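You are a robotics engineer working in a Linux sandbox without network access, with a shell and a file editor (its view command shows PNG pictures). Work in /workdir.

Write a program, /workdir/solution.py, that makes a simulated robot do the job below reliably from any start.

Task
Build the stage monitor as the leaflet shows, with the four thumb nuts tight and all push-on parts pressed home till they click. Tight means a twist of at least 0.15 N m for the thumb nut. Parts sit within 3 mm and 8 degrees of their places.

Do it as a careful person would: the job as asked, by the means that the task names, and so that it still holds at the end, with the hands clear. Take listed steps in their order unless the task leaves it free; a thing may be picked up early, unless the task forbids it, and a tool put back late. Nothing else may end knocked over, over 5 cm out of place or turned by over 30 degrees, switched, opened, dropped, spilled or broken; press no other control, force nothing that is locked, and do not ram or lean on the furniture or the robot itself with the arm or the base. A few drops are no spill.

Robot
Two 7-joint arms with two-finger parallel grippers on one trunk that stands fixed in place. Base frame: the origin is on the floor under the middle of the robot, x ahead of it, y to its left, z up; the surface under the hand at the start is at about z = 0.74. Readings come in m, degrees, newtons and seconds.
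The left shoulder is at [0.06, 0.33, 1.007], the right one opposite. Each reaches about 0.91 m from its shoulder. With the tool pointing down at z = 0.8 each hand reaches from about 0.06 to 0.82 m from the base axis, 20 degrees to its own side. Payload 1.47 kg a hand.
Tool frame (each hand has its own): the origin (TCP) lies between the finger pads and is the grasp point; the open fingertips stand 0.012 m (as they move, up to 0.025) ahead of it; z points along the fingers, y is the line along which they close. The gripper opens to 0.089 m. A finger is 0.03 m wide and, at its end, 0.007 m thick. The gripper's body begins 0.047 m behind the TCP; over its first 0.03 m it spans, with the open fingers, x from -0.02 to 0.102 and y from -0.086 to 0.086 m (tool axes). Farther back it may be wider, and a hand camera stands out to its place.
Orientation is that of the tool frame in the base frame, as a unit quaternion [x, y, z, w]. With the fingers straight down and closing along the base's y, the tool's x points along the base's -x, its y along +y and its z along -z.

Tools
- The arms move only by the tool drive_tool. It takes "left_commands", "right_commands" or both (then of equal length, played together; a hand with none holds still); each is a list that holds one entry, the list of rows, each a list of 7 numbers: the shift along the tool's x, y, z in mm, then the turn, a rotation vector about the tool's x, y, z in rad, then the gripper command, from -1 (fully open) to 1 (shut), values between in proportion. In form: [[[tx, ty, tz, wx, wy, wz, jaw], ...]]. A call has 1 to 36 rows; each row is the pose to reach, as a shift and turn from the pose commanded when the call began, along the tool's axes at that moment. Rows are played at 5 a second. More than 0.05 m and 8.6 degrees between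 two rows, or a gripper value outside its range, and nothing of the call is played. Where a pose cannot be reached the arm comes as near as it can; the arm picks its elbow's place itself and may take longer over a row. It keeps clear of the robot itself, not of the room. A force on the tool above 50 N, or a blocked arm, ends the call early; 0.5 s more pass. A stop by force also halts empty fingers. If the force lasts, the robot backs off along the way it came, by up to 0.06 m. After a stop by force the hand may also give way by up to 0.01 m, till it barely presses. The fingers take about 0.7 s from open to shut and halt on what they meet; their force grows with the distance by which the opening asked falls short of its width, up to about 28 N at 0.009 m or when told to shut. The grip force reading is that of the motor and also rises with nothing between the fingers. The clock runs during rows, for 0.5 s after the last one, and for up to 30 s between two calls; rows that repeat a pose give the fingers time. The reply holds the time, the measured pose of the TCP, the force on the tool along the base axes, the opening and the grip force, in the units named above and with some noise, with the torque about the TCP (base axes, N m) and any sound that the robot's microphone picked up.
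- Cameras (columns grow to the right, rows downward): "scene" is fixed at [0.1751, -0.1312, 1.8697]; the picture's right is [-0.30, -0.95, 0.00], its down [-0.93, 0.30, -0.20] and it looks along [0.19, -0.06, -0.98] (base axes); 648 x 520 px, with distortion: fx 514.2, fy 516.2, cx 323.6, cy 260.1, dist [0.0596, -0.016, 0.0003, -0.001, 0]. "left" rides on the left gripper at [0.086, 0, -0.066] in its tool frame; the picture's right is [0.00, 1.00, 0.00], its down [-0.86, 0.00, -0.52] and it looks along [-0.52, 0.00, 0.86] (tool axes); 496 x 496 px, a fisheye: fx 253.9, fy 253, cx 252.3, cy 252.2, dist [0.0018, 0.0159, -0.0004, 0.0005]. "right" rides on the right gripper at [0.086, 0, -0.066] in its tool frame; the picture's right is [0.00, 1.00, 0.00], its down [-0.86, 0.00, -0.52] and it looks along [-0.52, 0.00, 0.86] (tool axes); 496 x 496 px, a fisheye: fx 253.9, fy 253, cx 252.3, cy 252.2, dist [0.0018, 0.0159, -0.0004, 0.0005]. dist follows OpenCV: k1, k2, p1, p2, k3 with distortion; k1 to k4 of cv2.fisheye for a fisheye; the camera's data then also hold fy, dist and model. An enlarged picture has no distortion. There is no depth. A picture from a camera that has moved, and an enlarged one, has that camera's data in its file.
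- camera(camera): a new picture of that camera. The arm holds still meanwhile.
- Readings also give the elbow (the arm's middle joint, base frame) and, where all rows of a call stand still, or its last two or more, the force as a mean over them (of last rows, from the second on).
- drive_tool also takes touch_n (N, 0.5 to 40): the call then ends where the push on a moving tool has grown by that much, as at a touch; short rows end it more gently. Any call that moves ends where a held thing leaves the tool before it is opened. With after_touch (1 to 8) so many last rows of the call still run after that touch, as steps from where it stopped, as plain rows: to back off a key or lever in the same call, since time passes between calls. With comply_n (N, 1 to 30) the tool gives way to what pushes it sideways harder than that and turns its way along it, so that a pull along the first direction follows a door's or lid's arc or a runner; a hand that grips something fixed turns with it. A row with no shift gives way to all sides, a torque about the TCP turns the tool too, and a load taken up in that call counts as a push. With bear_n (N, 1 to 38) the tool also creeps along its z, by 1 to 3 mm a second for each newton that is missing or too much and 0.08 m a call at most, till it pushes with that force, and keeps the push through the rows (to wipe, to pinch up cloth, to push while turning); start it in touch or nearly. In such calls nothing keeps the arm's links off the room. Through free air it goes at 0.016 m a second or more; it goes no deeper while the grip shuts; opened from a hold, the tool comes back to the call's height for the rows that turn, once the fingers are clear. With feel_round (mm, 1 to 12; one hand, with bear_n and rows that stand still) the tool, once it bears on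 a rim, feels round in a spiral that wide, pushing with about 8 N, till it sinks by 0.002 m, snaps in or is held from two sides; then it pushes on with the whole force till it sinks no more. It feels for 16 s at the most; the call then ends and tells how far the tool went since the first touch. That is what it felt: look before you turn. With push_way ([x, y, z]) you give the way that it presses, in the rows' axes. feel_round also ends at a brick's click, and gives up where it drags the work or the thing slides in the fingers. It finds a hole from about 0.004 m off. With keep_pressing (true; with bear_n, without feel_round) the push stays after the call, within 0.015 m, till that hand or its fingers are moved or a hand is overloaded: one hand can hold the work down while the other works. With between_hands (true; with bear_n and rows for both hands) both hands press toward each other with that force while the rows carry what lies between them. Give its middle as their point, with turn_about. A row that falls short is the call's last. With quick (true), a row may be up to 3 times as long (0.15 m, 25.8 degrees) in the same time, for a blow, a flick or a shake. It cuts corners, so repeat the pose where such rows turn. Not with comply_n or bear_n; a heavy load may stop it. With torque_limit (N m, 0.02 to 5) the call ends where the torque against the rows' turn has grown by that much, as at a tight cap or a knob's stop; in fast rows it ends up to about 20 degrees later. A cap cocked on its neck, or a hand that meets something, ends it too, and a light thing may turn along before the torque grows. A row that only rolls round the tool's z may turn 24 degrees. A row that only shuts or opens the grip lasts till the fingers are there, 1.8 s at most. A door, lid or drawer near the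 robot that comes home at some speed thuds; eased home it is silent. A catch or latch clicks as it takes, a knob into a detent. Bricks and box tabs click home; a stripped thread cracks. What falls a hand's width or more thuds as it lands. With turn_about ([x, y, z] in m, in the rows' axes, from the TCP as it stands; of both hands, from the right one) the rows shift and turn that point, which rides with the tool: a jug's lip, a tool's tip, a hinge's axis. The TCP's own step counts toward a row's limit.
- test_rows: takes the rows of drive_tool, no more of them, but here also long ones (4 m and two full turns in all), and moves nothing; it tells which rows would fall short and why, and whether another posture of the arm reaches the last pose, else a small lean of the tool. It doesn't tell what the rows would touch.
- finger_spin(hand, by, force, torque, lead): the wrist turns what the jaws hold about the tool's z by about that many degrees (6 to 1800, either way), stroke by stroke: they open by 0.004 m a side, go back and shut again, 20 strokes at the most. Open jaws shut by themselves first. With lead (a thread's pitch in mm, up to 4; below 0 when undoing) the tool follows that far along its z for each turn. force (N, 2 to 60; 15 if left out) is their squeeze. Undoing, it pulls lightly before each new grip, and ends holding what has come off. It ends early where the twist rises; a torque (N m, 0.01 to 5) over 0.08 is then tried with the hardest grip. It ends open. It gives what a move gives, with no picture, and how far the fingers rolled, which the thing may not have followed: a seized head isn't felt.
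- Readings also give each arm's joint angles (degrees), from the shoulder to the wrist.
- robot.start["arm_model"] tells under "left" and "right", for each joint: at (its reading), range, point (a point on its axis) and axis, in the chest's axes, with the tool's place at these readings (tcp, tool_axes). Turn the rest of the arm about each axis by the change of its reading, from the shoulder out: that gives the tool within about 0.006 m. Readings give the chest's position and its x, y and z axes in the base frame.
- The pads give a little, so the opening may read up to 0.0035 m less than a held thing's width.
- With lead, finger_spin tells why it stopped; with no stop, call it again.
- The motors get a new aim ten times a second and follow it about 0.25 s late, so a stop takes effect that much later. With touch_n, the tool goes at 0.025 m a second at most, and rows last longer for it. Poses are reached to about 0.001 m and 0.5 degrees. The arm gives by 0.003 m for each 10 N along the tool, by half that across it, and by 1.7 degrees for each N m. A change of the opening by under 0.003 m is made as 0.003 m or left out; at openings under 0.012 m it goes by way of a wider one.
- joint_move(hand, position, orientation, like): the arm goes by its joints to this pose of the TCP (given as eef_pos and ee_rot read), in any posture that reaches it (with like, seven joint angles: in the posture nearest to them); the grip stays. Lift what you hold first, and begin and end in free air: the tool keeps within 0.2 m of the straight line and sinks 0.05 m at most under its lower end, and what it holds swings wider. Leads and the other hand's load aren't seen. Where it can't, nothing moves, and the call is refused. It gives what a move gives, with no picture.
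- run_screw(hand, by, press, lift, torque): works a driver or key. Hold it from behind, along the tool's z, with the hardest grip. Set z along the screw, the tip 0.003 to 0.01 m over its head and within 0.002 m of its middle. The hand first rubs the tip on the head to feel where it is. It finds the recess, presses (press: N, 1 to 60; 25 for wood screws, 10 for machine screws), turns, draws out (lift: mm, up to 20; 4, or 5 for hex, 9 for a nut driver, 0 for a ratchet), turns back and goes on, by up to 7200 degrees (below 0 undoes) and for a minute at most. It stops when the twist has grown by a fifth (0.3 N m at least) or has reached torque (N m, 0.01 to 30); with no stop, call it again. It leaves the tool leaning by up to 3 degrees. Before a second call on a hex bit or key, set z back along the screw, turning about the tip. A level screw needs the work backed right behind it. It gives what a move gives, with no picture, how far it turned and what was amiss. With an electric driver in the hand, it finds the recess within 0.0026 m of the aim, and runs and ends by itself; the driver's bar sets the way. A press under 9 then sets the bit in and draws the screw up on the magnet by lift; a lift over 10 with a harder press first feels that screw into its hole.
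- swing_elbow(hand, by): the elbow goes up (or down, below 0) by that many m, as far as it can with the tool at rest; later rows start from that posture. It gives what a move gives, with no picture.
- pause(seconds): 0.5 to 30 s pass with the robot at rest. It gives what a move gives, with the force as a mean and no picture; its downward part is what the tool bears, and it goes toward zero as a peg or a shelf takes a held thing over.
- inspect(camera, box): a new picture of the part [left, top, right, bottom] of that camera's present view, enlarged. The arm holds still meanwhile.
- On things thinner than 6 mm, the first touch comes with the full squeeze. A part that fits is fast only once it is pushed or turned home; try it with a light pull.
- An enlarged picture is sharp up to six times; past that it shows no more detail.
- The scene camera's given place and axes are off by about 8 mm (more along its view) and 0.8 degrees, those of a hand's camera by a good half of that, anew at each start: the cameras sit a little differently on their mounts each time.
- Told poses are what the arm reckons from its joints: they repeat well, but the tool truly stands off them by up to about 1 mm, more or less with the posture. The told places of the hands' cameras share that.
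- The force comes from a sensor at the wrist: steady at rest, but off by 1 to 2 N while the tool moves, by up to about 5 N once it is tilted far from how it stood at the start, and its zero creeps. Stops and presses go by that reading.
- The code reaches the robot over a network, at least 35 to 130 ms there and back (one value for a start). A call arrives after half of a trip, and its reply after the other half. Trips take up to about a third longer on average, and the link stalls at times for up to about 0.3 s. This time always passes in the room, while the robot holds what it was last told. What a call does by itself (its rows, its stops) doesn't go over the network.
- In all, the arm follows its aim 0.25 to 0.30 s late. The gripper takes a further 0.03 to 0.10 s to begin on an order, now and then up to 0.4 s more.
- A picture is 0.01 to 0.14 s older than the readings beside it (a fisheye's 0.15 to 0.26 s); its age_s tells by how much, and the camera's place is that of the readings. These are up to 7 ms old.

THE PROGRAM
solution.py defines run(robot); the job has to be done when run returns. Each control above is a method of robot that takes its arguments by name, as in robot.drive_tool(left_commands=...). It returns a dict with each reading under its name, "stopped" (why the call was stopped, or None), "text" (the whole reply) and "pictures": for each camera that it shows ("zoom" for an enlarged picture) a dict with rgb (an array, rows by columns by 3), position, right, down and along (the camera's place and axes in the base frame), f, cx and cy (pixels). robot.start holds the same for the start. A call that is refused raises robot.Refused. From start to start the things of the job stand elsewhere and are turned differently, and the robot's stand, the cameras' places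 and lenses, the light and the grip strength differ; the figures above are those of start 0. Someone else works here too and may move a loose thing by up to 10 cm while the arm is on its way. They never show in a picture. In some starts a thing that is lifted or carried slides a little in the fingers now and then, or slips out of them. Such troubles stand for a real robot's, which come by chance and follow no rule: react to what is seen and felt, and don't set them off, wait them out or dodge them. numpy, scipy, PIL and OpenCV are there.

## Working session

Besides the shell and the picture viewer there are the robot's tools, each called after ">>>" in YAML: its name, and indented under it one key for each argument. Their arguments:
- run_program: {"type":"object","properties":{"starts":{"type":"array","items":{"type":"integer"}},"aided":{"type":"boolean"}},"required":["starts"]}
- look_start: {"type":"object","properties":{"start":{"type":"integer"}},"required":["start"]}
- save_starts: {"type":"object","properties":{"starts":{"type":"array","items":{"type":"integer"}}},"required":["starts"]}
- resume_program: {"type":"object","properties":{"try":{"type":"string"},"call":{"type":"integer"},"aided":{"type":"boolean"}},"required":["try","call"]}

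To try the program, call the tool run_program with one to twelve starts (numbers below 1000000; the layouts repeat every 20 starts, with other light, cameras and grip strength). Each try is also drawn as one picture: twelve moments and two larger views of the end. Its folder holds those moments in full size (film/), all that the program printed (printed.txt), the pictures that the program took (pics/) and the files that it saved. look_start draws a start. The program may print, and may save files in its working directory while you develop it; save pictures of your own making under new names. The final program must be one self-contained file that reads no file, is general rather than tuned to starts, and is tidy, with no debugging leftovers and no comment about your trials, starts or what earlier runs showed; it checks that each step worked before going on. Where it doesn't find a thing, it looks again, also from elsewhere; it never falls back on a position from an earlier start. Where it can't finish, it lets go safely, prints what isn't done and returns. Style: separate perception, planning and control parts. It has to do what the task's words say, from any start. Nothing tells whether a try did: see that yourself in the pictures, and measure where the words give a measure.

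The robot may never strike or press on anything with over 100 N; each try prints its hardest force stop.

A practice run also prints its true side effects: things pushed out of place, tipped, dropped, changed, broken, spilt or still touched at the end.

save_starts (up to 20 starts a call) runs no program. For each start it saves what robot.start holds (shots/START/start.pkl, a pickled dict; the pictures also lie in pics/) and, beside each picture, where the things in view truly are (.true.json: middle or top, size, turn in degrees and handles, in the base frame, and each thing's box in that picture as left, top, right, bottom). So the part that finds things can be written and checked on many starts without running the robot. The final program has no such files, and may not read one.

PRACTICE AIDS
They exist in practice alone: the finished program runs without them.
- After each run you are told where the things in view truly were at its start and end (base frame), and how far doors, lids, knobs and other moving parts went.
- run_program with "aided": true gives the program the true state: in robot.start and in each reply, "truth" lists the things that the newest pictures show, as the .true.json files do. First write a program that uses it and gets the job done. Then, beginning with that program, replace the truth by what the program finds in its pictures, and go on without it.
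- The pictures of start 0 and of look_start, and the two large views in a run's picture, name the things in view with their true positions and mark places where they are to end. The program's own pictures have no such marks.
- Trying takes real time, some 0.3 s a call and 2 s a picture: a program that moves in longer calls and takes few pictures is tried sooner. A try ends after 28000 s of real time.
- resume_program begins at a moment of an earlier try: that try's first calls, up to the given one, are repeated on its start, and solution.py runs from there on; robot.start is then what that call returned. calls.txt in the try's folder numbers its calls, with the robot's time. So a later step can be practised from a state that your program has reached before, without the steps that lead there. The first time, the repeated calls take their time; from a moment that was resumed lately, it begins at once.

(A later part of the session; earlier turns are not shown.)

```bash
cd /workdir && cat src/c1_view.py src/c2_find.py src/c3_bench.py
```

```text
# ======================================================================================
# Perception
# ======================================================================================

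class View:
    """One picture of a hand's camera, with the lens and the fingers that show in it."""

    def __init__(self, picture, tool, gap, mount, gains):
        axes = np.transpose([picture["right"], picture["down"], picture["along"]])
        told = Pose(picture["position"], Rotation.from_matrix(axes).as_matrix())
        self.tool, self.camera = tool, told.nudged(mount)
        self.gap, self.gains, self.rgb = gap, np.float32(gains), picture["rgb"]
        self.focal = np.array([picture["f"], picture.get("fy", picture["f"])])
        self.centre = np.array([picture["cx"], picture["cy"]])
        self.fisheye = picture["dist"] if picture.get("model") == "fisheye" else None

    def pixels(self, points):
        """Where points given in the camera's frame appear."""
        if self.fisheye is None:
            return points[..., :2] / np.maximum(points[..., 2:], 1e-6) * self.focal + self.centre
        radius = np.maximum(np.hypot(points[..., 0], points[..., 1]), 1e-9)
        angle = np.arctan2(radius, points[..., 2])
        bent = angle * np.polyval([*self.fisheye[::-1], 1], angle ** 2)
        return points[..., :2] * (bent / radius)[..., None] * self.focal + self.centre

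    def project(self, points):
        return self.pixels(self.camera.local(points))

    def colours(self, pixels):
        """Balanced colours at a 2-D array of pixels."""
        return cv2.remap(self.rgb, np.float32(pixels), None, cv2.INTER_LINEAR) * self.gains

    def frames(self, pixels):
        """Which pixels lie in the picture."""
        inside = ((pixels > 1) & (pixels < np.array(self.rgb.shape[1::-1]) - 2)).all(-1)
        if self.fisheye is not None:
            inside &= np.linalg.norm((pixels - self.centre) / self.focal, axis=-1) < 1.05
        return inside

    def unhidden(self, points, margin=1.5 * MM):
        """Which points, given in the camera's frame, are clear of the hand itself."""
        to_camera = self.camera.inverse() @ self.tool
        flat = points[..., :2] / np.maximum(points[..., 2:], 1e-6)
        clear = flat[..., 1] < 0.7
        for piece in map(to_camera, finger_pieces(self.gap)):
            clear &= beyond_hull(piece[:, :2] / piece[:, 2:], flat) > margin / 0.11
        return clear


def beyond_hull(corners, points):
    """About how far 2-D points lie outside the convex hull of corners; below 0 within it."""
    hull = corners[cv2.convexHull(np.float32(corners), returnPoints=False)[:, 0]]
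    normals = unit(np.roll(hull, -1, 0) - hull) @ [[0, -1], [1, 0]]
    return (points @ normals.T - (hull * normals).sum(1)).max(-1)


def outline(pieces, eye, spacing, behind=()):
    """Points on the silhouette of convex pieces, and the outward direction at each."""
    middle = np.vstack(pieces).mean(0)
    sight = Pose(eye, turn_onto(UP, unit(middle - eye)))
    step = spacing / np.linalg.norm(middle - eye)

    def flatten(points):
        local = sight.local(points)
        return local[:, :2] / np.maximum(local[:, 2:], 1e-3)

    flats, found = [flatten(piece) for piece in (*pieces, *behind)], []
    for piece, flat in zip(pieces, flats):
        order = cv2.convexHull(np.float32(flat), returnPoints=False)[:, 0]
        order = np.r_[order, order[0]]
        sides = np.diff(flat[order], axis=0)
        run = np.r_[0, np.cumsum(np.linalg.norm(sides, axis=1))]
        count = int(np.clip(run[-1] / step, 16, 120))
        at = (np.arange(count) + 0.5) * run[-1] / count
        points = np.transpose([np.interp(at, run, column) for column in piece[order].T])
        side = np.searchsorted(run, at) - 1
        normals = unit(sides[side]) @ [[0, -1], [1, 0]]
        outside = flatten(points) + normals * step * 0.4
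        keep = np.ones(count, bool)
        for other in flats:
            if other is not flat:
                keep &= beyond_hull(other, outside) > 0
        outward = unit(np.cross(points - eye, np.diff(piece[order], axis=0)[side]))
        outward *= np.sign((outward * (normals @ sight.R.T[:2])).sum(1))[:, None]
        found.append(np.c_[points, outward][keep])
    found = np.vstack(found)
    return found[:, :3], found[:, 3:]


class Edges:
    """The edges that a view shows near the outlines of patches that stand at a given pose."""

    def __init__(self, view, patches, seen, reach):
        self.view = view
        found = [self.search(patch, seen, reach) for patch in patches
                 if patch.shows_to(seen.inverse().p)]
        self.points, self.normals, self.levels, self.found = map(np.concatenate, zip(*found))
        self.weights = np.concatenate([np.full(len(f[0]), 1 / (len(f[0]) + 30)) for f in found])

    def search(self, patch, seen, reach):
        view = self.view
        points, outward = outline(patch.pieces, seen.inverse().p, 1.2 * MM, patch.behind)
        here, outward = seen(points), outward @ seen.R.T
        pixels = view.pixels(here)
        across = (view.pixels(here + outward * 1e-4) - pixels) / 1e-4
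        keep = view.frames(pixels) & view.unhidden(here)
        points, pixels, across = points[keep], pixels[keep], across[keep]
        if not len(points):
            return points, pixels, np.zeros(0), np.zeros(0, bool)
        along = view.pixels(here[keep] + np.cross(unit(here), outward)[keep] * 1e-4) - pixels
        normals = unit(along) @ [[0, -1], [1, 0]]
        normals /= (normals * across).sum(1)[:, None]
        pixel = 1 / np.median(np.linalg.norm(across, axis=1))
        step = max(0.6 * pixel, reach / 16)
        reach = max(reach, 2.5 * pixel, 1.2 * MM * patch.slack)
        offsets = np.arange(-reach - 3 * step, reach + 3.5 * step, step)
        probes = pixels[:, None] + offsets[:, None] * across[:, None]
        rgb = sum(view.colours(probes + k * unit(along)[:, None]) for k in (-1.5, 0, 1.5)) / 3
        rgb = ndimage.gaussian_filter1d(rgb, 1.3, axis=1, mode="nearest")
        drop = -np.gradient(patch.tone.measure(rgb), axis=1) * 4
        if not patch.tone.signed:
            drop = np.linalg.norm(drop, axis=-1)
        inner = drop[:, 1:-1]
        peaks = (inner >= drop[:, :-2]) & (inner > drop[:, 2:]) & (inner > 0.06)
        peaks &= view.frames(probes[:, 1:-1])
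        merit = peaks * inner / (1 + (offsets[1:-1] / reach) ** 2 * 2)
        best, rows = merit.argmax(1) + 1, np.arange(len(points))
        before, top, after = (drop[rows, best + k] for k in (-1, 0, 1))
        shift = 0.5 * (before - after) / np.minimum(before - 2 * top + after, -1e-9)
        levels = (pixels * normals).sum(1) + offsets[best] + np.clip(shift, -1, 1) * step
        return points, normals / patch.slack, levels / patch.slack, peaks.any(1)

    def misses(self, seen):
        """How far each outline point lies outside its edge; a miss of 1 m where it has none."""
        pixels = self.view.pixels(seen(self.points))
        return np.where(self.found, (pixels * self.normals).sum(1) - self.levels, 1.0)

    def support(self, seen):
        """The share of the visible outline that lies on an edge; small patches count more."""
        tolerance = 0.7 * np.maximum(np.linalg.norm(seen(self.points), axis=1) / self.view.focal[0], MM)
        return (abs(self.misses(seen)) < tolerance) @ self.weights / max(self.weights.sum(), 0.3)


def fit_outlines(patches, views, place, spread, reach):
    """Finds the x for which place(view, x), a pose in the camera's frame, fits all views.

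    spread holds how far each entry of x may be from 0. Gives x and, for each view, the
    share of the visible outline that lies on an edge.
    """
    spread = np.array(spread, float)
    x, moves = np.zeros(len(spread)), np.diag(spread)[spread > 0]
    reaches = [reach]
    while reaches[-1] > 1.3 * MM or len(reaches) < 3:
        reaches.append(max(reaches[-1] * 0.6, 1.2 * MM))
    for reach in reaches:
        edges = [Edges(view, patches, place(view, x), reach) for view in views]

        def misses(x):
            return np.concatenate([e.misses(place(e.view, x)) for e in edges])

        miss = misses(x)
        J = np.transpose([(misses(x + move * 1e-3) - miss) * 1e3 for move in moves])
        so_far, step = x[spread > 0] / spread[spread > 0], np.zeros(len(moves))
        for scale in reach * np.array([1, 0.5, 0.3, 0.2, 0.2]):
            weights = (miss < 0.5) / (1 + ((miss + J @ step) / scale) ** 2) ** 2 / (5 * scale) ** 2
            step = -np.linalg.solve(J.T * weights @ J + np.eye(len(moves)),
                                    J.T * weights @ miss + so_far)
        x = x + step @ moves
    return x, np.array([e.support(place(e.view, x)) for e in edges])


def adjust(thing, views, pivot, spread, reach):
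    """The thing fitted to the views; spread is in mm and degrees, along and about the pivot's axes."""
    offset = pivot.inverse() @ thing.pose
    x, support = fit_outlines(thing.kind.looks(thing.pose), views,
                              lambda view, x: view.camera.inverse() @ pivot.nudged(x) @ offset,
                              np.r_[np.array(spread[:3]) * MM, np.radians(spread[3:])], reach)
    return Thing(thing.kind, pivot.nudged(x) @ offset, min(support.mean(), support[-1]))


def best(things):
    return max(things, key=lambda thing: thing.support)


def calibrate(views, cabinet, spread):
    """The camera's offset on its mount, and the cabinet's pose, from views at several headings."""
    def place(view, x):
        return view.camera.nudged(x[:6]).inverse() @ cabinet.nudged(x[6:])

    spreads = [0.01] * 3 + [0.02] * 3 + [spread, spread, 0, 0, 0, spread * 10]
    x, support = fit_outlines(CABINET.patches, views, place, spreads, 14 * MM)
    return x[:6], cabinet.nudged(x[6:]), support


def colour_gains(view, cabinet):
    """Channel gains that give the baffle its usual colour."""
    points = cabinet(block(np.arange(-85, 86, 5), np.arange(-40, 6, 5), (0,)))
    pixels = view.project(points[view.unhidden(view.camera.local(points), 0.005)])
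    return np.float32(view.gains * WOOD / np.median(view.colours(pixels[None])[0], axis=0))


def plan_view(view, centre, half, grain):
    """The picture laid on the level plane through centre, and where it shows that plane."""
    count = int(np.ceil(half / grain))
    ticks = (np.arange(4 * count + 2) - 2 * count - 0.5) * grain / 2
    x, y = np.meshgrid(ticks, ticks)
    points = view.camera.local(centre + np.dstack([x, y, np.zeros_like(x)]))
    pixels = view.pixels(points)
    rgb = cv2.resize(view.colours(pixels), None, fx=0.5, fy=0.5, interpolation=cv2.INTER_AREA)
    return rgb, view.frames(pixels[::2, ::2]) & view.unhidden(points[::2, ::2], 5 * MM)


def edge_directions(rgb, tone):
    """Per pixel a complex number of size up to 1: the way out of the tone's material.

    Where the tone has no sign, the two sides are alike, so the angle is doubled.
    """
    layers = np.maximum(tone.measure(rgb), tone.least)
    down, right = np.gradient(cv2.GaussianBlur(np.float32(layers), (0, 0), 1.1), axis=(0, 1))
    slope = -(right + 1j * down)
    if not tone.signed:
        squared = (slope ** 2).mean(-1)
        return squared / (abs(squared) + 0.012 ** 2)
    return slope / np.hypot(abs(slope), 0.02)


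def resting_poses(kind, rest, centre):
    """The kind in every heading, with its middle over centre, at rest on the level of centre."""
    tilt, lift = rest
    span = 360 if tilt % 180 else kind.symmetry
    count = int(np.ceil(np.radians(span) * kind.size / (2.4 * kind.grain))) or 1
    for yaw in np.arange(count) * span / count:
        R = turn_z(yaw) @ turn([np.radians(tilt), 0, 0])
        foot = 0 if kind is CABINET else (kind.corners @ R.T)[:, 2].min()
        yield Pose(centre - np.r_[(R @ kind.middle)[:2], foot - lift * MM], R)


def stencils(kind, pose, eye, plane, wing):
    """By tone, the edge directions that the kind would show in a plan view round plane."""
    def laid_flat(points):
        points = pose(points)
        flat = eye + (points - eye) * (plane[2] - eye[2]) / (points[:, 2:] - eye[2]) - plane
        return (flat[:, 0] + 1j * flat[:, 1]) / kind.grain

    patches = [patch for patch in kind.looks(pose) if patch.shows_to(pose.local(eye))]
    drawn = {patch.tone: np.zeros((2 * wing + 1,) * 2, complex) for patch in patches}
    for patch in patches:
        points, outward = outline(patch.pieces, pose.local(eye), kind.grain, patch.behind)
        at = laid_flat(points)
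        along = laid_flat(points + np.cross(unit(points - pose.local(eye)), outward) * MM) - at
        cells = [np.clip(np.rint(v).astype(int) + wing, 0, 2 * wing) for v in (at.imag, at.real)]
        across = 1j * along / abs(along)
        np.add.at(drawn[patch.tone], tuple(cells), across if patch.tone.signed else across ** 2)
    total = sum(abs(stencil).sum() for stencil in drawn.values())
    return {tone: stencil / total for tone, stencil in drawn.items()}


def two_layers(image):
    return np.float32(np.dstack([image.real, image.imag]))


def match(kind, view, centre, radius, least, rests=None):
    """Guesses at the kind in the square round centre whose outlines score at least so much."""
    plane = centre + UP * max(kind.middle[2], 0)
    wing = int(1.5 * kind.size / kind.grain) + 2
    rgb, shown = plan_view(view, plane, radius + wing * kind.grain, kind.grain)
    main = kind.patches[0].tone
    if main.signed and (shown & (main.measure(rgb) > main.least + 0.08)).sum() < 20:
        return []
    fields = {tone: two_layers(edge_directions(rgb, tone) * shown)
              for tone in {patch.tone for patch in (*kind.patches, *kind.lying)}}
    guesses = []
    for rest in rests or kind.rests:
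        poses = list(resting_poses(kind, rest, centre))
        scores = np.array([
            sum(cv2.matchTemplate(fields[tone], two_layers(stencil), cv2.TM_CCORR)
                for tone, stencil in stencils(kind, pose, view.camera.p, plane, wing).items())
            for pose in poses])
        peaks = scores >= ndimage.maximum_filter(scores, (9, 7, 7), mode=("wrap", "nearest", "nearest"))
        for k, i, j in np.argwhere(peaks & (scores > least)):
            shift = (np.array([j, i]) - scores.shape[1] // 2) * kind.grain
            guesses.append(Thing(kind, poses[k].shifted([*shift, 0]), scores[k, i, j]))
    return sorted(guesses, key=lambda guess: -guess.support)


def refine(thing, views, reach, rise=1.5):
    """A thing at rest, fitted to the views; it may be higher or lower than thought by rise mm."""
    lean = 8 if 15 < thing.tilt < 165 else 1 if thing.kind.hold else 0
    return adjust(thing, views, Pose(thing.middle), (10, 10, rise, lean, lean, 8), reach)


def identify(kind, view, point, level, rests):
    """Fits of the kind, at rest on that level, where a close view shows the point; best first."""
    fits, ray = [], point - view.camera.p
    for rest in rests:
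        height = next(resting_poses(kind, rest, UP * level))(kind.middle)[2]
        centre = point + ray * (height - point[2]) / ray[2]
        guesses = match(kind, view, np.r_[centre[:2], level], 0.008 + kind.size / 5, 0.2, [rest])
        fits += [refine(guess, [view], 2.2 * kind.grain) for guess in guesses[:3]
                 if guess.support > guesses[0].support - 0.15]
    return sorted(fits, key=oddness)


def oddness(thing):
    """Lower for a better fit; of two that look alike, the one that is the right way up wins."""
    return thing.tilt / 1800 - thing.support


def triangulate(thing, views, level):
    """The thing in whatever pose agrees best with close views from several sides."""
    kind, starts = thing.kind, [thing]
    rests = [(tilt, 0) for tilt in range(0, 181, 20) if tilt < max(*kind.rests, *kind.tumbles)[0] + 20]
    for view in views:
        for fit in identify(kind, view, thing.middle, level, rests)[:3]:
            nearer = unit(view.camera.p - fit.middle)
            starts += [Thing(kind, fit.pose.shifted(nearer * step * MM)) for step in (0, 6, 12, 20)]
    fits = [adjust(start, views, Pose(start.middle), (5, 5, 5, 15, 15, 15), 4 * MM) for start in starts]
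    return min(fits, key=oddness)


def find_leaflet(views, cabinet):
    """The leaflet that stands behind the cabinet, known by its white margins, or None."""
    grain, half = 4 * MM, 0.32
    centre = cabinet.at_height(TABLE).p + (0.14 + half, 0, 0)
    margins = False
    for view in views:
        rgb, shown = plan_view(view, centre, half, grain)
        level = rgb.min(-1)
        grey = shown & (level > 0.8 * rgb.max(-1)) & (level > 0.6 * WOOD.min())
        busy = cv2.morphologyEx(np.log(level + 20), cv2.MORPH_GRADIENT, np.ones((3, 3))) > 0.15
        thin = level > 1.25 * cv2.morphologyEx(level, cv2.MORPH_OPEN, np.ones((9, 9)))
        margins |= grey & busy & thin
    groups = ndimage.label(ndimage.binary_dilation(margins, iterations=2))[0] * margins
    sizes = np.bincount(groups.ravel())[1:]
    if not len(sizes) or sizes.max() < 300:
        return None
    cells = np.argwhere(groups == sizes.argmax() + 1)[:, ::-1] - len(margins) // 2
    points = centre + np.c_[cells * grain, np.zeros(len(cells))]

    def foot(heading):
        local = points @ turn_z(heading)
        return local[local[:, 0] < np.percentile(local[:, 0], 0.3) + 0.012]

    heading = max(np.arange(-35, 35.1, 0.5), key=lambda heading: len(foot(heading)))
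    low, high = foot(heading).min(0), foot(heading).max(0)
    return Thing(LEAFLET, Pose(R=turn_z(heading)) @ Pose((low[0], (low[1] + high[1]) / 2, TABLE)))


class Camera:
    """The camera of one hand, with what has been learnt about its mount and its colours."""

    def __init__(self, robot, side):
        self.robot, self.side = robot, side
        self.mount, self.gains = np.zeros(6), np.ones(3)
        self.wide = None

    def glance(self, tool, gap):
        picture = self.robot.camera(camera=self.side)["pictures"][self.side]
        self.wide = View(picture, tool, gap, self.mount, self.gains)
        return self.wide

    def zoom(self, point, half):
        """An enlarged view of a ball round the point, from where the last glance was taken."""
        wide, edge = self.wide, len(self.wide.rgb)
        seen = wide.camera.local(point)
        pixels = wide.pixels(seen + ring(half / MM, 0) @ turn_onto(UP, unit(seen)).T)
        radius = np.clip(np.ptp(pixels, axis=0).max() / 2, 0.07 * edge, 0.36 * edge)
        centre = np.clip((pixels.min(0) + pixels.max(0)) / 2, radius, edge - radius)
        box = [int(value) for value in (*(centre - radius), *(centre + radius))]
        picture = self.robot.inspect(camera=self.side, box=box)["pictures"]["zoom"]
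        return View(picture, wide.tool, wide.gap, self.mount, self.gains)

    def close_up(self, thing):
        return self.zoom(thing.middle, thing.kind.size + 0.015)


FAINT_SUPPORT, AMPLE_SUPPORT = 0.35, 0.75


def clash(a, b, view):
    """Whether two things lay claim to the same spot of a picture."""
    def within(thing, other):
        core = view.project(thing.pose(thing.kind.core))
        return any(beyond_hull(view.project(piece), core) < 0 for piece in other.pieces)

    return (a.kind is b.kind or a.kind.size <= b.kind.size) and within(a, b) or (
        (a.kind is b.kind or b.kind.size < a.kind.size) and within(b, a))


class Bench:
    """What is known of the table: the cabinet, the leaflet, the trays and the parts."""

    def __init__(self):
        self.cabinet, self.leaflet, self.area = None, None, None
        self.cabinet_lost = False  # the last look did not show it where it was
        self.trays = {}
        self.loose = []
        self.doubts = []  # loose things that are still to be seen from other sides
        self.phantoms = []  # what other sides did not bear out
        self.built = []  # the kind and seat of each part that is in place

    def seat(self, place):
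        return self.cabinet @ Pose(np.array(place) * MM)

    @property
    def fitted(self):
        return [Thing(kind, self.seat(place)) for kind, place in self.built]

    @property
    def tall(self):
        return [Thing(CABINET, self.cabinet), *filter(None, [self.leaflet])]

    def pieces(self, without=None):
        if self.cabinet is None:
            return []
        things = [*self.tall, *self.trays.values(), *self.loose, *self.fitted]
        return [self.area.pose(KEEP_OUT),
                *(piece for thing in things if thing is not without for piece in thing.pieces)]

    def of_kind(self, kind):
        return [thing for thing in self.loose if thing.kind is kind]

    def missing(self, kind):
        return kind.count - sum(thing.kind is kind for thing in self.loose + self.fitted)

    def forget(self, thing):
        self.loose = [other for other in self.loose if other is not thing]

    def level(self, point):
        """The height of the surface under a point."""
        if Thing(CABINET, self.cabinet).covers(point):
            return CABINET_TOP
        tray = self.trays.get(TRAYS["left" if self.cabinet.local(point)[1] > 0 else "right"])
        return TRAY_FLOOR if tray is None or tray.covers(point) else TABLE

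    def sight_cabinet(self, view, point, in_front=()):
        """Takes the cabinet's pose anew, so that it agrees with this camera round the point.

        Tells whether the view bears it out.
        """
        level = Pose(self.cabinet.at_height(CABINET_TOP).p, turn_z(self.cabinet.heading))
        hiding = [level.local(piece) for thing in (*self.fitted, *in_front) for piece in thing.pieces]
        shown = replace(CABINET, patches=[replace(patch, behind=hiding) for patch in CABINET.patches])
        near, far = (adjust(Thing(shown, level), [view], Pose(point), spread, reach * MM)
                     for spread, reach in (((2, 2, 1, 0, 0, 0.5), 3), ((8, 8, 1, 0, 0, 3), 16)))
        now = far if far.support > near.support + 0.03 else near
        self.cabinet_lost = now.support < 0.45
        if not self.cabinet_lost:
            self.cabinet = now.pose
        return not self.cabinet_lost

    def shows_seated(self, camera, kind, place):
        """Whether a close view shows the part straight in its seat, if not yet home."""
        seat = self.seat(place)
        view = camera.close_up(Thing(kind, seat))
        starts = [Thing(kind.seated, seat.shifted(UP * rise))
                  for rise in np.arange(0, kind.play + 5 * MM, 2.5 * MM)]
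        fits = [adjust(start, [view], Pose(start.middle), (1, 1, 1.5, 1, 1, 1), 3 * MM) for start in starts]

        def offset(thing):
            return seat.local(thing.middle) - kind.middle

        fit = max(fits, key=lambda thing: thing.support - np.hypot(*offset(thing)[:2]) / 0.02)
        return (fit.support > kind.least_support and fit.tilt < 6
                and np.hypot(*offset(fit)[:2]) < 3.5 * MM and offset(fit)[2] < kind.play + MM)

    def in_plain_view(self, thing, view):
        """Whether the thing is in the work area, near enough, and hidden by nothing large."""
        middle, seen = thing.middle, view.camera.local(thing.middle)
        ray = np.linspace(middle, view.camera.p, 80)
        hidden = any(other.covers(ray[ray[:, 2] < other.top[2]]).any() for other in self.tall
                     if other.kind is LEAFLET or middle[2] < CABINET_TOP - 0.03)
        return (self.area.covers(middle) and not hidden
                and angle_between(middle - view.camera.p, -UP) < 48
                and view.frames(view.pixels(seen)) and view.unhidden(seen, 0.01))

    def find_tray(self, camera, kind, centre):
        guesses = match(kind, camera.wide, np.r_[centre[:2], TABLE], 0.14, 0.3)[:3]
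        if guesses:
            view = camera.close_up(guesses[0])
            tray = best(refine(guess, [view], 0.008, rise=0.5) for guess in guesses)
            if tray.support > 0.25:
                self.trays[kind] = tray

    def check(self, camera):
        """Forgets the loose things that are no longer where they were."""
        for thing in self.loose:
            if self.in_plain_view(thing, camera.wide):
                now = refine(thing, [camera.close_up(thing)], 4 * MM, rise=1)
                if now.support < 0.5 * thing.support:
                    self.forget(thing)

    def search_racks(self, camera):
        """A bar can only stand upright in its rack."""
        for tray in self.trays.values():
            for seat in tray.kind.seats:
                guess = Thing(BAR, tray.pose @ Pose(np.array(seat) * MM))
                if self.missing(BAR) and self.in_plain_view(guess, camera.wide):
                    view = camera.close_up(guess)
                    thing = best(refine(Thing(BAR, guess.pose @ Pose((0, aside * MM, 0))), [view],
                                        2 * MM, rise=1) for aside in (0, -2, 2, -4, 4))
                    if thing.support > 0.6:
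                        self.admit(thing, camera.wide)

    def search(self, camera, kind, centre, thorough):
        """Looks for missing things of the kind on the level of centre, in the squares round it."""
        if kind is BAR:
            self.search_racks(camera)
        if not self.missing(kind):
            return
        half, wide, rests = 0.125, camera.wide, [*kind.rests, *kind.tumbles * thorough]
        guesses = [guess for x, y in itertools.product((-half, half), repeat=2)
                   for guess in match(kind, wide, centre + (x, y, 0), half, 0.3, rests)]
        on_top = centre[2] > CABINET_TOP - 0.01
        looks, tried, faint = self.missing(kind) + 5, [], []
        for guess in sorted(guesses, key=lambda guess: -guess.support):
            if len(tried) == looks or not self.missing(kind):
                break
            known = [thing for thing in self.loose + self.fitted + self.phantoms
                     if thing.kind is kind or thing.support > AMPLE_SUPPORT
                     and (thing.kind.size < 0.05 or not on_top)]
            level = self.level(guess.pose(kind.core))
            if ((level == CABINET_TOP) == on_top and self.in_plain_view(guess, wide)
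                    and not any(clash(guess, other, wide) for other in known + tried)):
                tried.append(guess)
                for thing in identify(kind, camera.close_up(guess), guess.middle, level, rests)[:1]:
                    if thing.support > AMPLE_SUPPORT and not thorough:
                        self.admit(thing, wide)
                    elif thing.support > FAINT_SUPPORT:
                        faint.append(thing)
        self.doubts += sorted(faint, key=lambda thing: -thing.support)[:self.missing(kind) + 1]

    def admit(self, thing, view):
        """Takes the thing in, in place of any that explain the same spot less well."""
        rivals = [other for other in self.loose if clash(thing, other, view)]
        if self.missing(thing.kind) and all(other.support < thing.support - 0.1 for other in rivals):
            self.loose = [other for other in self.loose if other not in rivals] + [thing]
```

```bash
cd /workdir && cat src/d1_kin.py src/d2_plan.py; cat dev/probe.py dev/build.sh dev/ed.py; cat /tmp/x.py
```

```text
# ======================================================================================
# Planning
# ======================================================================================

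SWING_HEIGHT = CABINET_TOP + 0.08  # an empty hand stays above this when it moves by its joints
MEETING = (0.42, 0.0, 0.98)  # where one hand passes a thing to the other


class Mishap(Exception):
    """A step did not go as planned."""


class Arm:
    """The joint chain of one arm, to foresee which poses it reaches and in what posture."""

    def __init__(self, start, side):
        model = start["arm_model"][side]
        chest = Pose(start["chest position"], np.transpose(start["chest axes"]))
        self.side, self.mirror = side, 1 if side == "right" else -1
        self.rest, self.limits = np.array(model["at"]), np.array(model["range"])
        self.points, self.axes = chest(model["point"]), unit(model["axis"]) @ chest.R.T
        axes = Rotation.from_matrix(np.transpose(model["tool_axes"])).as_matrix()
        self.tool = chest @ Pose(model["tcp"], axes)
        self.shoulder = self.points[0]

    def forward(self, joints):
        """For rows of joint angles: the tool's place and axes, and each joint's point and axis."""
        R, p, points, axes = np.tile(np.eye(3), (len(joints), 1, 1)), 0, [], []
        for point, axis, angles in zip(self.points, self.axes, np.radians(joints - self.rest).T):
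            points.append(R @ point + p)
            axes.append(R @ axis)
            K = np.cross(np.eye(3), axis)
            R = R @ (np.eye(3) + np.multiply.outer(np.sin(angles), K)
                     + np.multiply.outer(1 - np.cos(angles), K @ K))
            p = points[-1] - R @ point
        return R @ self.tool.p + p, R @ self.tool.R, np.stack(points, 1), np.stack(axes, 1)

    def solve(self, places, turns, joints):
        """Joint angles near the given ones, the third kept, for rows of tool poses; else NaN."""
        joints, free, open_rows = joints.copy(), [0, 1, 3, 4, 5, 6], np.arange(len(joints))
        for _ in range(25):
            p, R, points, axes = self.forward(joints[open_rows])
            twists = Rotation.from_matrix(turns[open_rows] @ R.transpose(0, 2, 1)).as_rotvec()
            errors = np.c_[places[open_rows] - p, 0.3 * twists]
            J = np.dstack([np.cross(axes, p[:, None] - points), 0.3 * axes])[:, free]
            steps = np.degrees(np.linalg.solve(J @ J.transpose(0, 2, 1) + 1e-4 * np.eye(6),
                                               J @ errors[..., None])[..., 0])
            steps *= 25 / np.maximum(abs(steps).max(1, keepdims=True), 25)
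            joints[np.ix_(open_rows, free)] += steps
            open_rows = open_rows[np.linalg.norm(errors, axis=1) > 3e-4]
            if not len(open_rows):
                break
        joints[open_rows] = np.nan
        return wrap(joints)

    def strain(self, joints):
        """0 for an easy posture, more near the joints' limits or a straight elbow, or infinite."""
        room = np.minimum(joints - self.limits[:, 0], self.limits[:, 1] - joints)
        room[:, 3] = np.minimum(room[:, 3], (joints[:, 3] - 20) / 2)
        room = room.min(1)
        strain = np.maximum(30 - room, 0) ** 2 / 200 + abs(joints[:, 2]) / 45
        return np.where(room > 5, strain, np.inf)

    def postures(self, poses):
        """For each tool pose the easiest joint angles, and their strain."""
        swivels = np.array([0, -25, 25, -50, 50])
        places = np.repeat([pose.p for pose in poses], len(swivels), 0)
        turns = np.repeat([pose.R for pose in poses], len(swivels), 0)
        reach = places - 0.25 * turns[:, :, 2] - self.shoulder
        level = turns[:, :, 0] - turns[:, :, 2] * turns[:, 2:, 0] / (turns[:, 2:, 2] - 1.001)
        joints = np.tile([0.0, 0, 0, 110, 0, 70, 0], (len(places), 1))
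        joints[:, 2] = np.tile(swivels, len(poses))
        joints[:, 0] = self.mirror * bearing(reach.T) - joints[:, 2]
        joints[:, 6] = wrap(self.mirror * (bearing(reach.T) - bearing(level.T)))
        joints = self.solve(places, turns, joints)
        strain = self.strain(joints).reshape(len(poses), -1)
        return joints[np.arange(len(poses)) * len(swivels) + strain.argmin(1)], strain.min(1)

    def easiest(self, poses):
        """The first of the poses, or a much easier later one, with its joint angles; or None."""
        if not poses:
            return None
        joints, strain = self.postures(poses)
        choice = np.argmin(strain + np.arange(len(poses)))
        return (poses[choice], joints[choice]) if np.isfinite(strain[choice]) else None


class Relief:
    """The height of everything on the table, on a grid of millimetres."""

    CORNER, SHAPE = np.array([0.0, -1.0]), (1500, 1000)
    MARGIN_COSTS = {1: 3.0, 3: 1.0, 5: 0.3, 9: 0.0}  # of passing things so many mm away

    def __init__(self, pieces):
        heights = np.full(self.SHAPE, TABLE, np.float32)
        for piece in sorted(pieces, key=lambda piece: piece[:, 2].max()):
            hull = cv2.convexHull(np.int32((piece[:, :2] - self.CORNER) / MM * 16))
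            cv2.fillConvexPoly(heights, hull, float(piece[:, 2].max()), shift=4)
        self.heights = heights
        self.widened = {
            margin: cv2.dilate(heights, cv2.getStructuringElement(cv2.MORPH_ELLIPSE, (2 * margin + 1,) * 2))
            for margin in self.MARGIN_COSTS}

    def cells(self, points):
        columns, rows = np.moveaxis(np.rint((points[..., :2] - self.CORNER) / MM).astype(int), -1, 0)
        return np.clip(rows, 0, self.SHAPE[0] - 1), np.clip(columns, 0, self.SHAPE[1] - 1)

    def lifts(self, poses, shape):
        """For each margin and pose, how far the shape must be lifted to be clear of everything."""
        points = np.array([pose(shape) for pose in poses])
        cells = self.cells(points)
        return np.array([(heights[cells] - points[..., 2]).max(1)
                         for heights in self.widened.values()])

    def room(self, level):
        """For each cell, how far it is from anything that stands higher than the level."""
        return cv2.distanceTransform(np.uint8(self.heights < level + 2 * MM), cv2.DIST_L2, 5) * MM

    def free_spot(self, tray):
        """The point of a tray's floor that is farthest from everything in it."""
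        points = tray.pose(block(range(-110, 61, 5), range(-90, 91, 5), (5,)))
        return points[self.room(TRAY_FLOOR)[self.cells(points)].argmax()]


def skin(pieces, spacing):
    """Points all over the surfaces of convex pieces, about that far apart."""
    points = []
    for piece in pieces:
        for a, b, c in piece[ConvexHull(piece, qhull_options="QJ").simplices]:
            n = int(np.linalg.norm([b - a, c - b, a - c], axis=1).max() / spacing) + 1
            points += [a + (b - a) * i / n + (c - a) * j / n
                       for i in range(n + 1) for j in range(n + 1 - i)]
    points = np.array(points)
    return points[np.unique(np.rint(points / spacing * 1.5), axis=0, return_index=True)[1]]


@cache
def hand_shape(*gaps):
    """Points on the hand with its fingers at each of the openings."""
    fingers = [finger_pieces(gap) for gap in gaps]
    return np.vstack([skin(HAND_BODY, 0.018), *(skin(pieces[4:], 0.012) for pieces in fingers),
                      *(skin(pieces[:4], 0.007) for pieces in fingers),
                      *(piece for pieces in fingers for piece in pieces)])


@dataclass
class Grip:
    """A way to hold a thing, in the thing's frame."""
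    axes: np.ndarray  # of the tool
    hold: np.ndarray  # the point on which the pads close
    width: float  # of the thing there
    depth: float  # how far the fingertips reach past the hold
    offset: float = 0.0  # of the hold from the middle of the pads
    spare: float = 10 * MM  # how much wider than the thing the fingers come and go
    cost: float = 0.0

    @property
    def on_pad(self):
        """The hold in the tool's frame."""
        return np.array([self.offset, 0, fingertip(self.width) - self.depth])

    @cached_property
    def tool(self):
        return Pose(self.hold - self.axes @ self.on_pad, self.axes)

    @property
    def gap(self):
        return self.width + self.spare


@dataclass
class Stance:
    """A place for the tool of one side, which has to stay higher by lift to be clear."""
    side: str
    tool: Pose
    joints: np.ndarray
    lift: float
    cost: float


@dataclass
class Move:
    """A way for one hand to take a thing from one place to another."""
    thing: Thing
    grip: Grip
    pick: Stance
    put: Stance
    cost: float

    @property
    def hold(self):
        """The point on which the pads close, in the thing's frame."""
        return self.thing.pose.local(self.pick.tool(self.grip.on_pad))

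    @property
    def aim(self):
        """The thing's pose at the end."""
        return self.put.tool @ self.pick.tool.inverse() @ self.thing.pose


def cheapest_first(choices):
    return sorted(choices, key=lambda choice: choice.cost)


PAD_OFFSETS, SPARES = (0, 4, -4, 8, -8, 11, -11), (10, 6)  # mm


def grips(thing):
    """The ways to hold a thing as it lies in which it can be fitted."""
    kind, found = thing.kind, []
    lying = 45 < thing.tilt < 135
    base = 90 if lying else 0 if thing.tilt < 45 else 180
    for heading, lean, offset, deeper, spare in itertools.product(
            kind.headings, (0, 12, -12, 18, -18, 25, -25, 40, 55), PAD_OFFSETS,
            (0, 4, -2) if lying else (0, -2.5, -4.7), SPARES):
        cost = (abs(lean) / (80 if lying else 12) + (offset / 11) ** 2 * (0.6 if lying else 1.5)
                + (0.1 if deeper > 0 else deeper ** 2 / (5 if kind is GASKET else 10))
                + (10 - spare) * 0.2)
        found.append(Grip(facing(heading, base + lean), np.array(kind.hold) * MM, kind.width,
                          kind.depth + deeper * MM, offset * MM, spare * MM, cost))
    return cheapest_first(found)


def end_grips(thing):
    """The ways to pinch a round thing that lies on its side from end to end."""
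    kind = thing.kind
    if kind.symmetry or not 45 < thing.tilt < 135:
        return []
    return [Grip(facing(0, roll=roll), kind.middle, 2 * kind.middle[2], depth * MM, offset * MM,
                 spare * MM, 1.5 + (4.5 - depth) / 2 + (offset / 11) ** 2 + (10 - spare) * 0.2)
            for roll in (90, -90) for depth in (4.5, 3, 1.5, 0)
            for offset in PAD_OFFSETS for spare in SPARES]


def flat_grips(bar):
    """The ways to take a lying bar from above, with its legs toward the tool's -y."""
    axes = facing(bar.pose.heading)
    axes = bar.pose.R.T @ (axes if axes[:, 1] @ bar.pose.axis > 0 else turn_z(180) @ axes)
    return [Grip(axes, np.array([along * np.sign(axes[0, 0]), 0, BAR.hold[2]]) * MM, BAR.width,
                 depth * MM, 0, spare * MM, abs(along - 22) / 25 + (7 - depth) / 4 + (10 - spare) * 0.2)
            for along in (22, 32, 42, -22, -32, -42) for depth in (7, 4, 2.5) for spare in SPARES]


def alike(kind, pose):
    """The poses that the kind's symmetry makes the same as this one."""
    if not kind.symmetry and abs(pose.axis[2]) < 0.9:
        level = unit(np.cross(UP, pose.axis))
        pose = Pose(pose.p, np.transpose([level, np.cross(pose.axis, level), pose.axis]))
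    return [pose @ Pose(R=turn_z(angle)) for angle in range(0, 360, kind.symmetry or 15)]


def stances(arm, relief, tools, shape, leeway=0.0, slant=0.12):
    """Those of the tool's poses in which the shape is clear, if lifted by leeway at most.

    slant is the sine of the steepest closing line that is allowed.
    """
    tools = [tool for tool in tools if abs(tool.R[2, 1]) < slant and tool.axis[2] < 0.2]
    if not tools:
        return []
    lifts = np.maximum(relief.lifts(tools, shape) + 0.8 * MM, 0)
    costs = np.array([*Relief.MARGIN_COSTS.values()])[:, None] + lifts / max(leeway, MM)
    costs[lifts > leeway] = np.inf
    clear = [(tool, lifts[costs[:, k].argmin(), k], costs[:, k].min())
             for k, tool in enumerate(tools) if np.isfinite(costs[:, k].min())]
    if not clear:
        return []
    joints, strain = arm.postures([tool.shifted(UP * rise) for rise in (0, 0.07) for tool, _, _ in clear])
    strain = strain.reshape(2, -1).max(0)
    strain[~(abs(joints[:len(clear), 6] - joints[len(clear):, 6]) < 60)] = np.inf
    return [Stance(arm.side, tool, q, lift, cost + load)
            for (tool, lift, cost), q, load in zip(clear, joints, strain) if np.isfinite(load)]


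def sight_line(grip):
    """Points between the camera and a thing that is about to be gripped, in the tool's frame."""
    return np.linspace(grip.on_pad, LENS - (0, 0, 0.025), 16)[3:]


def arch_over(heights):
    """The lowest heights that are nowhere under the given ones and have no dip."""
    count = len(heights)
    corners = ConvexHull(np.r_[np.c_[np.arange(count), heights], [[0, 0], [count - 1, 0]]]).vertices
    corners = np.sort(corners[corners < count])
    return np.interp(np.arange(count), corners, heights[corners])


class Planner:
    """Chooses hands, grips and ways that keep clear of what the bench is known to hold."""

    def __init__(self, arms, bench):
        self.arms, self.bench = arms, bench
        self.chance, self.daring = np.random.default_rng(0), 0.0

    def whim(self):
        """A random cost that grows with daring, so that a failed way is not tried over and over."""
        return self.daring * self.chance.random()

    def sides(self, point):
        """The hands in the order of their nearness to a point, each with a cost for using it."""
        across = self.bench.cabinet.local(point)[1]
        near, far = ("left", "right") if across > 0 else ("right", "left")
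        return {near: 0.0, far: 2.0} if abs(across) < 0.22 else {near: 0.0}

    def picks(self, thing, ways, relief):
        """Yields each of the grips, in order, with its cost and stances for each hand that can."""
        kind, poses = thing.kind, alike(thing.kind, thing.pose)
        for grip in cheapest_first(ways):
            shape = np.vstack([hand_shape(grip.width, grip.gap), sight_line(grip)])
            free_to_level = not kind.symmetry and abs(grip.axes[2, 1]) < 0.5
            for side, cost in self.sides(thing.middle).items():
                found = stances(self.arms[side], relief, [pose @ grip.tool for pose in poses], shape,
                                1.2 * MM, slant=0.12 if free_to_level else 0.6)
                yield grip, [replace(pick, cost=pick.cost + cost + self.whim()) for pick in found]

    def move(self, thing, picks, goal, leeway, relief, bound):
        """The cheapest way, at less cost than bound, to take the thing to the goal in one grip."""
        found = None
        for grip, choices in picks:
            if grip.cost > bound - 0.3:
                break
            if not choices:
                continue
            tools = [pose @ grip.tool for pose in alike(thing.kind, goal)]
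            for put in stances(self.arms[choices[0].side], relief, tools,
                               hand_shape(grip.width, grip.gap), leeway):
                put.cost += self.whim()
                for pick in choices:
                    cost = grip.cost + pick.cost + put.cost + abs(pick.joints - put.joints).max() / 400
                    if cost < bound:
                        found, bound = Move(thing, grip, pick, put, cost), cost
        return found

    def to_seat(self, things, seat):
        """The best way to take one of the things straight to the seat, or None."""
        found, bound = None, 8 + 3 * self.daring
        for thing in things:
            relief = Relief(self.bench.pieces(without=thing))
            picks = self.picks(thing, grips(thing), relief)
            if move := self.move(thing, picks, seat, thing.kind.leeway, relief, bound):
                found, bound = move, move.cost
        return found

    def detour(self, thing, seat):
        """A move to a free spot from which the thing is easier to take to its seat, or None.

        A thing that is upside down may need two of these.
        """
        kind, found, bound = thing.kind, None, np.inf
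        relief = Relief(self.bench.pieces(without=thing))
        rests = [(tilt, lift) for tilt, lift in (*kind.rests, *kind.tumbles)
                 if not lift and (tilt == 0 or 65 < tilt < 100)]
        picks = [pick for pick in self.picks(thing, grips(thing) + end_grips(thing), relief) if pick[1]]
        for tray in sorted(self.bench.trays.values(), key=lambda tray: TRAYS[kind.side] is not tray.kind):
            spot = relief.free_spot(tray)
            for rest in rests:
                poses = list(resting_poses(kind, rest, spot))
                for pose in poses[::len(poses) // 8 or 1]:
                    laid = Thing(kind, pose)
                    first = self.move(thing, picks, pose, 3 * MM, relief, min(bound, 12 + 3 * self.daring))
                    second = first and self.move(laid, self.picks(laid, grips(laid), relief), seat,
                                                 kind.leeway, relief, min(bound - first.cost, 6))
                    if second:
                        found, bound = first, first.cost + second.cost
                    elif thing.tilt > 135:
                        found = found or first
            if found:
                break
        return found

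    def free_stance(self, side, tool):
        joints, strain = self.arms[side].postures([tool])
        return Stance(side, tool, joints[0], 0, strain[0])

    def relay(self, bar, seat):
        """Two moves for a lying bar: one hand holds it up, the other takes it to its seat."""
        relief = Relief(self.bench.pieces(without=bar))
        giver = next(iter(self.sides(bar.middle)))
        taker, heading = ("right", 0) if giver == "left" else ("left", 180)
        offer = self.free_stance(giver, Pose(MEETING, facing(heading, roll=-45)))
        for grip in sorted(flat_grips(bar), key=lambda grip: grip.cost + self.whim()):
            picks = stances(self.arms[giver], relief, [bar.pose @ grip.tool],
                            hand_shape(BAR.width, grip.gap), (0.5 + self.daring) * MM)
            if not picks:
                continue
            offered = Thing(BAR, offer.tool @ grip.tool.inverse())
            hold = np.array(BAR.hold) * (-np.sign(grip.hold[0]), 1, 1) * MM
            other = Grip(facing(180 if grip.axes[0, 0] > 0 else 0), hold, BAR.width, BAR.depth)
            take = self.free_stance(taker, offered.pose @ other.tool)
            puts = stances(self.arms[taker], relief, [pose @ other.tool for pose in alike(BAR, seat)],
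                           hand_shape(BAR.width, other.gap), BAR.leeway)
            if puts and np.isfinite(offer.cost + take.cost):
                put = min(puts, key=lambda put: put.cost + abs(put.joints - take.joints).max() / 400)
                return Move(bar, grip, picks[0], offer, 0), Move(offered, other, take, put, 0)
        return None

    def spare_place(self, side, thing, held):
        """A free spot for a thing as it is held, and the arm's joint angles above that."""
        spot = Relief(self.bench.pieces()).free_spot(self.bench.trays[TRAYS[side]])
        foot = np.r_[thing.middle[:2], thing.pose(thing.kind.corners)[:, 2].min()]
        pose = thing.pose.shifted(spot - foot)
        return pose, self.gate(side, pose @ held.inverse(), 0)[1]

    def pressing(self, kind, place, side):
        """The best stance with the fingertips on a part that is home, if need be of the other side."""
        seat, relief = self.bench.seat(place), Relief(self.bench.pieces())
        top = seat(UP * kind.corners[:, 2].max()) + UP * fingertip(kind.press_gap)
        tools = [Pose(top, facing(seat.heading + heading)) for heading in range(0, 360, 15)]
        shape = hand_shape(kind.press_gap) - (0, 0, MM)
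        found = [stance for arm in self.arms.values() for stance in stances(arm, relief, tools, shape)]
        if not found:
            raise Mishap("the fingers cannot get onto it")
        return min(found, key=lambda stance: stance.cost + 1.5 * (stance.side != side) + self.whim())

    def route(self, side, start, joints, goal, goal_joints, shape):
        """Poses that carry the shape from start to goal, low but clear of everything between.

        The way bows toward the shoulder as far as the arm's reach needs.
        """
        arm = self.arms[side]
        count = 3 * int(max(np.linalg.norm(goal.p - start.p) / 0.03,
                            np.linalg.norm(goal_joints - joints) / 6) + 2) + 1
        postures = np.linspace(joints, goal_joints, count)
        turns = arm.forward(postures)[1]
        turns[[0, -1]] = start.R, goal.R
        relief = Relief([piece for piece in self.bench.pieces() if piece[:, 2].max() < 1.1])
        bulge = np.outer(np.sin(np.linspace(0, np.pi, count)), unit((arm.shoulder - goal.p) * (1, 1, 0)))

        def bowed(bow):
            places = np.linspace(start.p, goal.p, count) + bow * bulge
            lifts = relief.lifts(list(map(Pose, places, turns)), shape)[-1] + 0.018
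            places[:, 2] = arch_over(places[:, 2] + np.maximum(lifts, 0))
            return places[::3]

        def shortfalls(places):
            return np.isinf(arm.strain(arm.solve(places, turns[::3], postures[::3]))).sum()

        places = bowed(0)
        if shortfalls(places):
            places = min(map(bowed, np.arange(0, 0.17, 0.04)), key=shortfalls)
        corners = [start, *map(Pose, places, turns[::3]), goal]
        return [pose for a, b in zip(corners, corners[1:]) for pose in line(a, b, 0.04)]

    def gate(self, side, pose, gap):
        """A reachable pose like this one, high enough to swing to, and its joint angles."""
        arm = self.arms[side]
        pose = pose.shifted(UP * max(SWING_HEIGHT - pose(hand_shape(gap))[:, 2].min(), 0))
        inward = unit((arm.shoulder - pose.p) * (1, 1, 0))
        found = arm.easiest([pose.shifted(inward * distance) for distance in np.arange(0, 0.2, 0.025)])
        if found is None:
            raise Mishap(f"the {side} hand cannot get there")
        return found

    def parking(self, side):
        """A pose that leaves the cabinet and the far tray to the other hand, and its joint angles."""
        middle = self.bench.cabinet.p[1] if self.bench.cabinet else -0.2
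        return self.gate(side, Pose((0.3, middle - 0.43 * self.arms[side].mirror, 1.05), facing(180)), 0)

    def vantage(self, side, target, heading, height):
        """A pose that looks down on the target, leaning as far as need be, and its joints; or None."""
        arm, R = self.arms[side], facing(heading)
        axis = np.cross(unit((target - arm.shoulder) * (1, 1, 0)), UP)
        leans = [turn(axis * np.radians(lean)) for lean in range(0, 41, 8)]
        poses = [Pose(target + lean @ (UP * (height - target[2]) / lean[2, 2] - 0.02 * R[:, 0]), lean @ R)
                 for lean in leans]
        lifts = Relief(self.bench.pieces()).lifts(poses, hand_shape(0, FULL_GAP))[-1]
        return arm.easiest([pose for pose, lift in zip(poses, lifts) if lift < -0.03])




# ---------------------------------------------------------------- dev probes
import base64 as _b64
def _f(v,n=1): return '['+' '.join('%.*f'%(n,x) for x in v)+']'
def _pp(P): return (P.p.copy(),P.R.copy())
def _wrap(owner,name,after=None,before=None):
    f=owner[name] if isinstance(owner,dict) else getattr(owner,name)
    def g(*a,**k):
        if before: before(*a,**k)
        t=_tm.process_time();r=f(*a,**k);_wrap.dt=_tm.process_time()-t
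        if after: after(r,*a,**k)
        return r
    if isinstance(owner,dict): owner[name]=g
    else: setattr(owner,name,g)
def _viewinit(r,v,picture,tool,gap,mount,gains):
    v.n=Logged.me.n;note('view',tool=_pp(tool),gap=gap,mount=np.array(mount),gains=np.array(gains))
_wrap(View,'__init__',_viewinit)
_last=[]
def _adj(r,thing,views,pivot,spread,reach):
    import sys
    k=2
    while sys._getframe(k).f_code.co_name in('refine','<listcomp>','<genexpr>','best','g'): k+=1
    who=sys._getframe(k).f_code.co_name
    if who!='triangulate': note('adjust',who=who,kind=thing.kind.name,views=[v.n for v in views],a=_pp(thing.pose),b=_pp(r.pose),pivot=_pp(pivot),spread=spread,reach=reach,support=r.support)
    _last.append(r)
    if who in('identify','check','search_racks','triangulate','shows_seated','find_tray'): return
    x=pivot.inverse()@r.pose@thing.pose.inverse()@pivot
    say(who,thing.kind.name,[v.n for v in views],'s%.2f'%r.support,_f(x.p*1e3),_f(Rotation.from_matrix(x.R).as_rotvec(degrees=True)),'at',_f(r.middle*1e3),'t%.0f'%r.tilt)
_wrap(globals(),'adjust',_adj)
def _seated(r,b,c,kind,place):
    off=lambda t:b.seat(place).local(t.middle)-kind.middle
    t=max(_last,key=lambda t:t.support-np.hypot(*off(t)[:2])/.02);say('seated',kind.name,Logged.me.n,r,'s%.2f'%t.support,_f(off(t)*1e3),'t%.1f'%t.tilt)
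_wrap(Bench,'shows_seated',_seated,lambda *a:_last.clear())
_td=lambda t:'%s %s t%.0f s%.2f'%(t.kind.name,_f(t.middle*1e3,0),t.tilt,t.support)
def _tri(r,t,views,level):
    say('study',_td(t),[v.n for v in views],'->',_td(r),'%.1fs'%_wrap.dt);note('study',kind=t.kind.name,a=_pp(t.pose),b=_pp(r.pose),views=[v.n for v in views],level=level,support=r.support)
_wrap(globals(),'triangulate',_tri)
_wrap(Bench,'admit',before=lambda b,t,v:b.built and say('admit',_td(t)))
_wrap(globals(),'calibrate',lambda r,*a:say('calib',_f(r[0][:3]*1e3),_f(np.degrees(r[0][3:]),2),_f(r[1].p*1e3),'%.2f'%r[1].heading,_f(r[2],2)))
_wrap(globals(),'find_leaflet',lambda r,*a:say('board',r and (_f(r.pose.p,3),round(r.pose.heading))))
_wrap(Scout,'search',lambda r,s,c,centre,thorough:say('search',_f(centre,2),'%.0fs'%_wrap.dt,'missing',[k.name for k in SEARCH_ORDER if s.bench.missing(k)],'weak',[_td(t) for t in s.bench.loose if t.support<.65]))
def _desc(m):
    return '%s %s t%.0f c%.1f(g%.1f p%.1f u%.1f) gap%.0f h%.0f/%.0f t%.0f/%.0f lift%.1f'%(m.pick.side[0],_f(m.thing.middle*1e3,0),m.thing.tilt,m.cost,m.grip.cost,m.pick.cost,m.put.cost,m.grip.gap*1e3,m.pick.tool.heading,m.put.tool.heading,angle_between(m.pick.tool.axis,-UP),angle_between(m.put.tool.axis,-UP),m.put.lift*1e3)
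_wrap(Carrier,'pick',before=lambda s,m:say('PICK',_desc(m)))
_wrap(Carrier,'set_down',before=lambda s,p,j:say('SETDOWN',_f(p.p*1e3)))
def _state(s):
    b=s.bench
    return dict(cab=_pp(b.cabinet),area=_pp(b.area.pose),things=[(t.kind.name,*_pp(t.pose),t.support) for t in [*b.trays.values(),*b.loose]],leaflet=b.leaflet and _pp(b.leaflet.pose),built=[(k.name,p) for k,p in b.built],
      hands={n:(h.camera.mount,h.camera.gains,h.jaw,h.parked) for n,h in s.crew.hands.items()})
def _fit(s,kind,place): say('====',kind.name,place,'call',Logged.me.n,'t %.0f'%Logged.me.t);note('state',**_state(s));Logged.me.save(False)
_wrap(Builder,'fit',before=_fit)
_wrap(Builder,'gauge',lambda r,s,h,home:say('gauge %.1f'%(r*1e3),'clicks',s.crew.clicks-s.clicks_before))
def _feel(r,h,goal,force,step=0): 
    if r or force<8: say('   feel',force,'short %.1f'%((h.pose.p[2]-goal.p[2])*1e3),'side',_f((h.pose.p-goal.p)[:2]*1e3),'T' if r else '')
_wrap(Hand,'feel',_feel)
def _letgo(c):
    say('LETGO',_td(c.load.thing),'above aim %.1f'%((c.load.thing.pose.p[2]-c.load.move.aim.p[2])*1e3))
_wrap(Carrier,'let_go',before=_letgo)
RESUME=None
def _restore(scout):
    st=_pk.loads(_b64.b64decode(RESUME));b=scout.bench;K={k.name:k for k in [*LEAFLET_ORDER,*TRAYS.values()]}
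    b.cabinet=Pose(*st['cab']);b.area=Thing(WORK_AREA,Pose(*st['area']));b.leaflet=st['leaflet'] and Thing(LEAFLET,Pose(*st['leaflet']));b.built=[(K[n],p) for n,p in st['built']]
    for n,p,R,s in st['things']:
        t=Thing(K[n],Pose(p,R),s)
        if 'tray' in n: b.trays[t.kind]=t
        else: b.loose.append(t)
    for n,(m,g,j,p) in st['hands'].items():
        h=scout.crew.hands[n];h.camera.mount,h.camera.gains,h.jaw,h.parked=m,g,j,p
    scout.calibrated=set(TRAYS);done=list(b.built)
    f=Builder.fit
    Builder.fit=lambda s,k,p:None if (k,p) in done else f(s,k,p)
_gb=Scout.get_bearings
Scout.get_bearings=lambda s:_restore(s) if RESUME else _gb(s)
#!/bin/bash
# usage: build.sh [extra files...]  -> solution.py with dev logging
cd /workdir; cat src/*.py "$@" dev/wrap.py > solution.py; cat src/*.py > dev/sol.py; python3 -c "import ast;ast.parse(open('solution.py').read())"
def sub(f,a,b):
    f='/workdir/src/'+f;s=open(f).read();assert s.count(a)==1,(f,a,s.count(a));open(f,'w').write(s.replace(a,b))
def between(f,a,b,new):
    """replace from marker a up to (not including) marker b; b=None: to the end"""
    f='/workdir/src/'+f;s=open(f).read();assert s.count(a)==1,(f,a,s.count(a));i=s.index(a);j=len(s) if b is None else s.index(b,i+1)
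    open(f,'w').write(s[:i]+new+s[j:])
Builder.TRIES=4
```

```bash
cd /workdir; ls runs | tail -14; grep -h "^study" runs/018_*/log.txt | awk '{print}' | grep -E "s0\.[5-9][0-9] [0-9.]+s$" | sed 's/\[[0-9, ]*\] ->/->/' | sort | uniq | awk 'NR%1==0' | cut -c1-130 | head -70
```

```text
017_start33
017_start38
018_start40
018_start41
018_start42
018_start45
018_start46
018_start47
018_start49
018_start50
018_start52
018_start53
018_start54
018_start58
```

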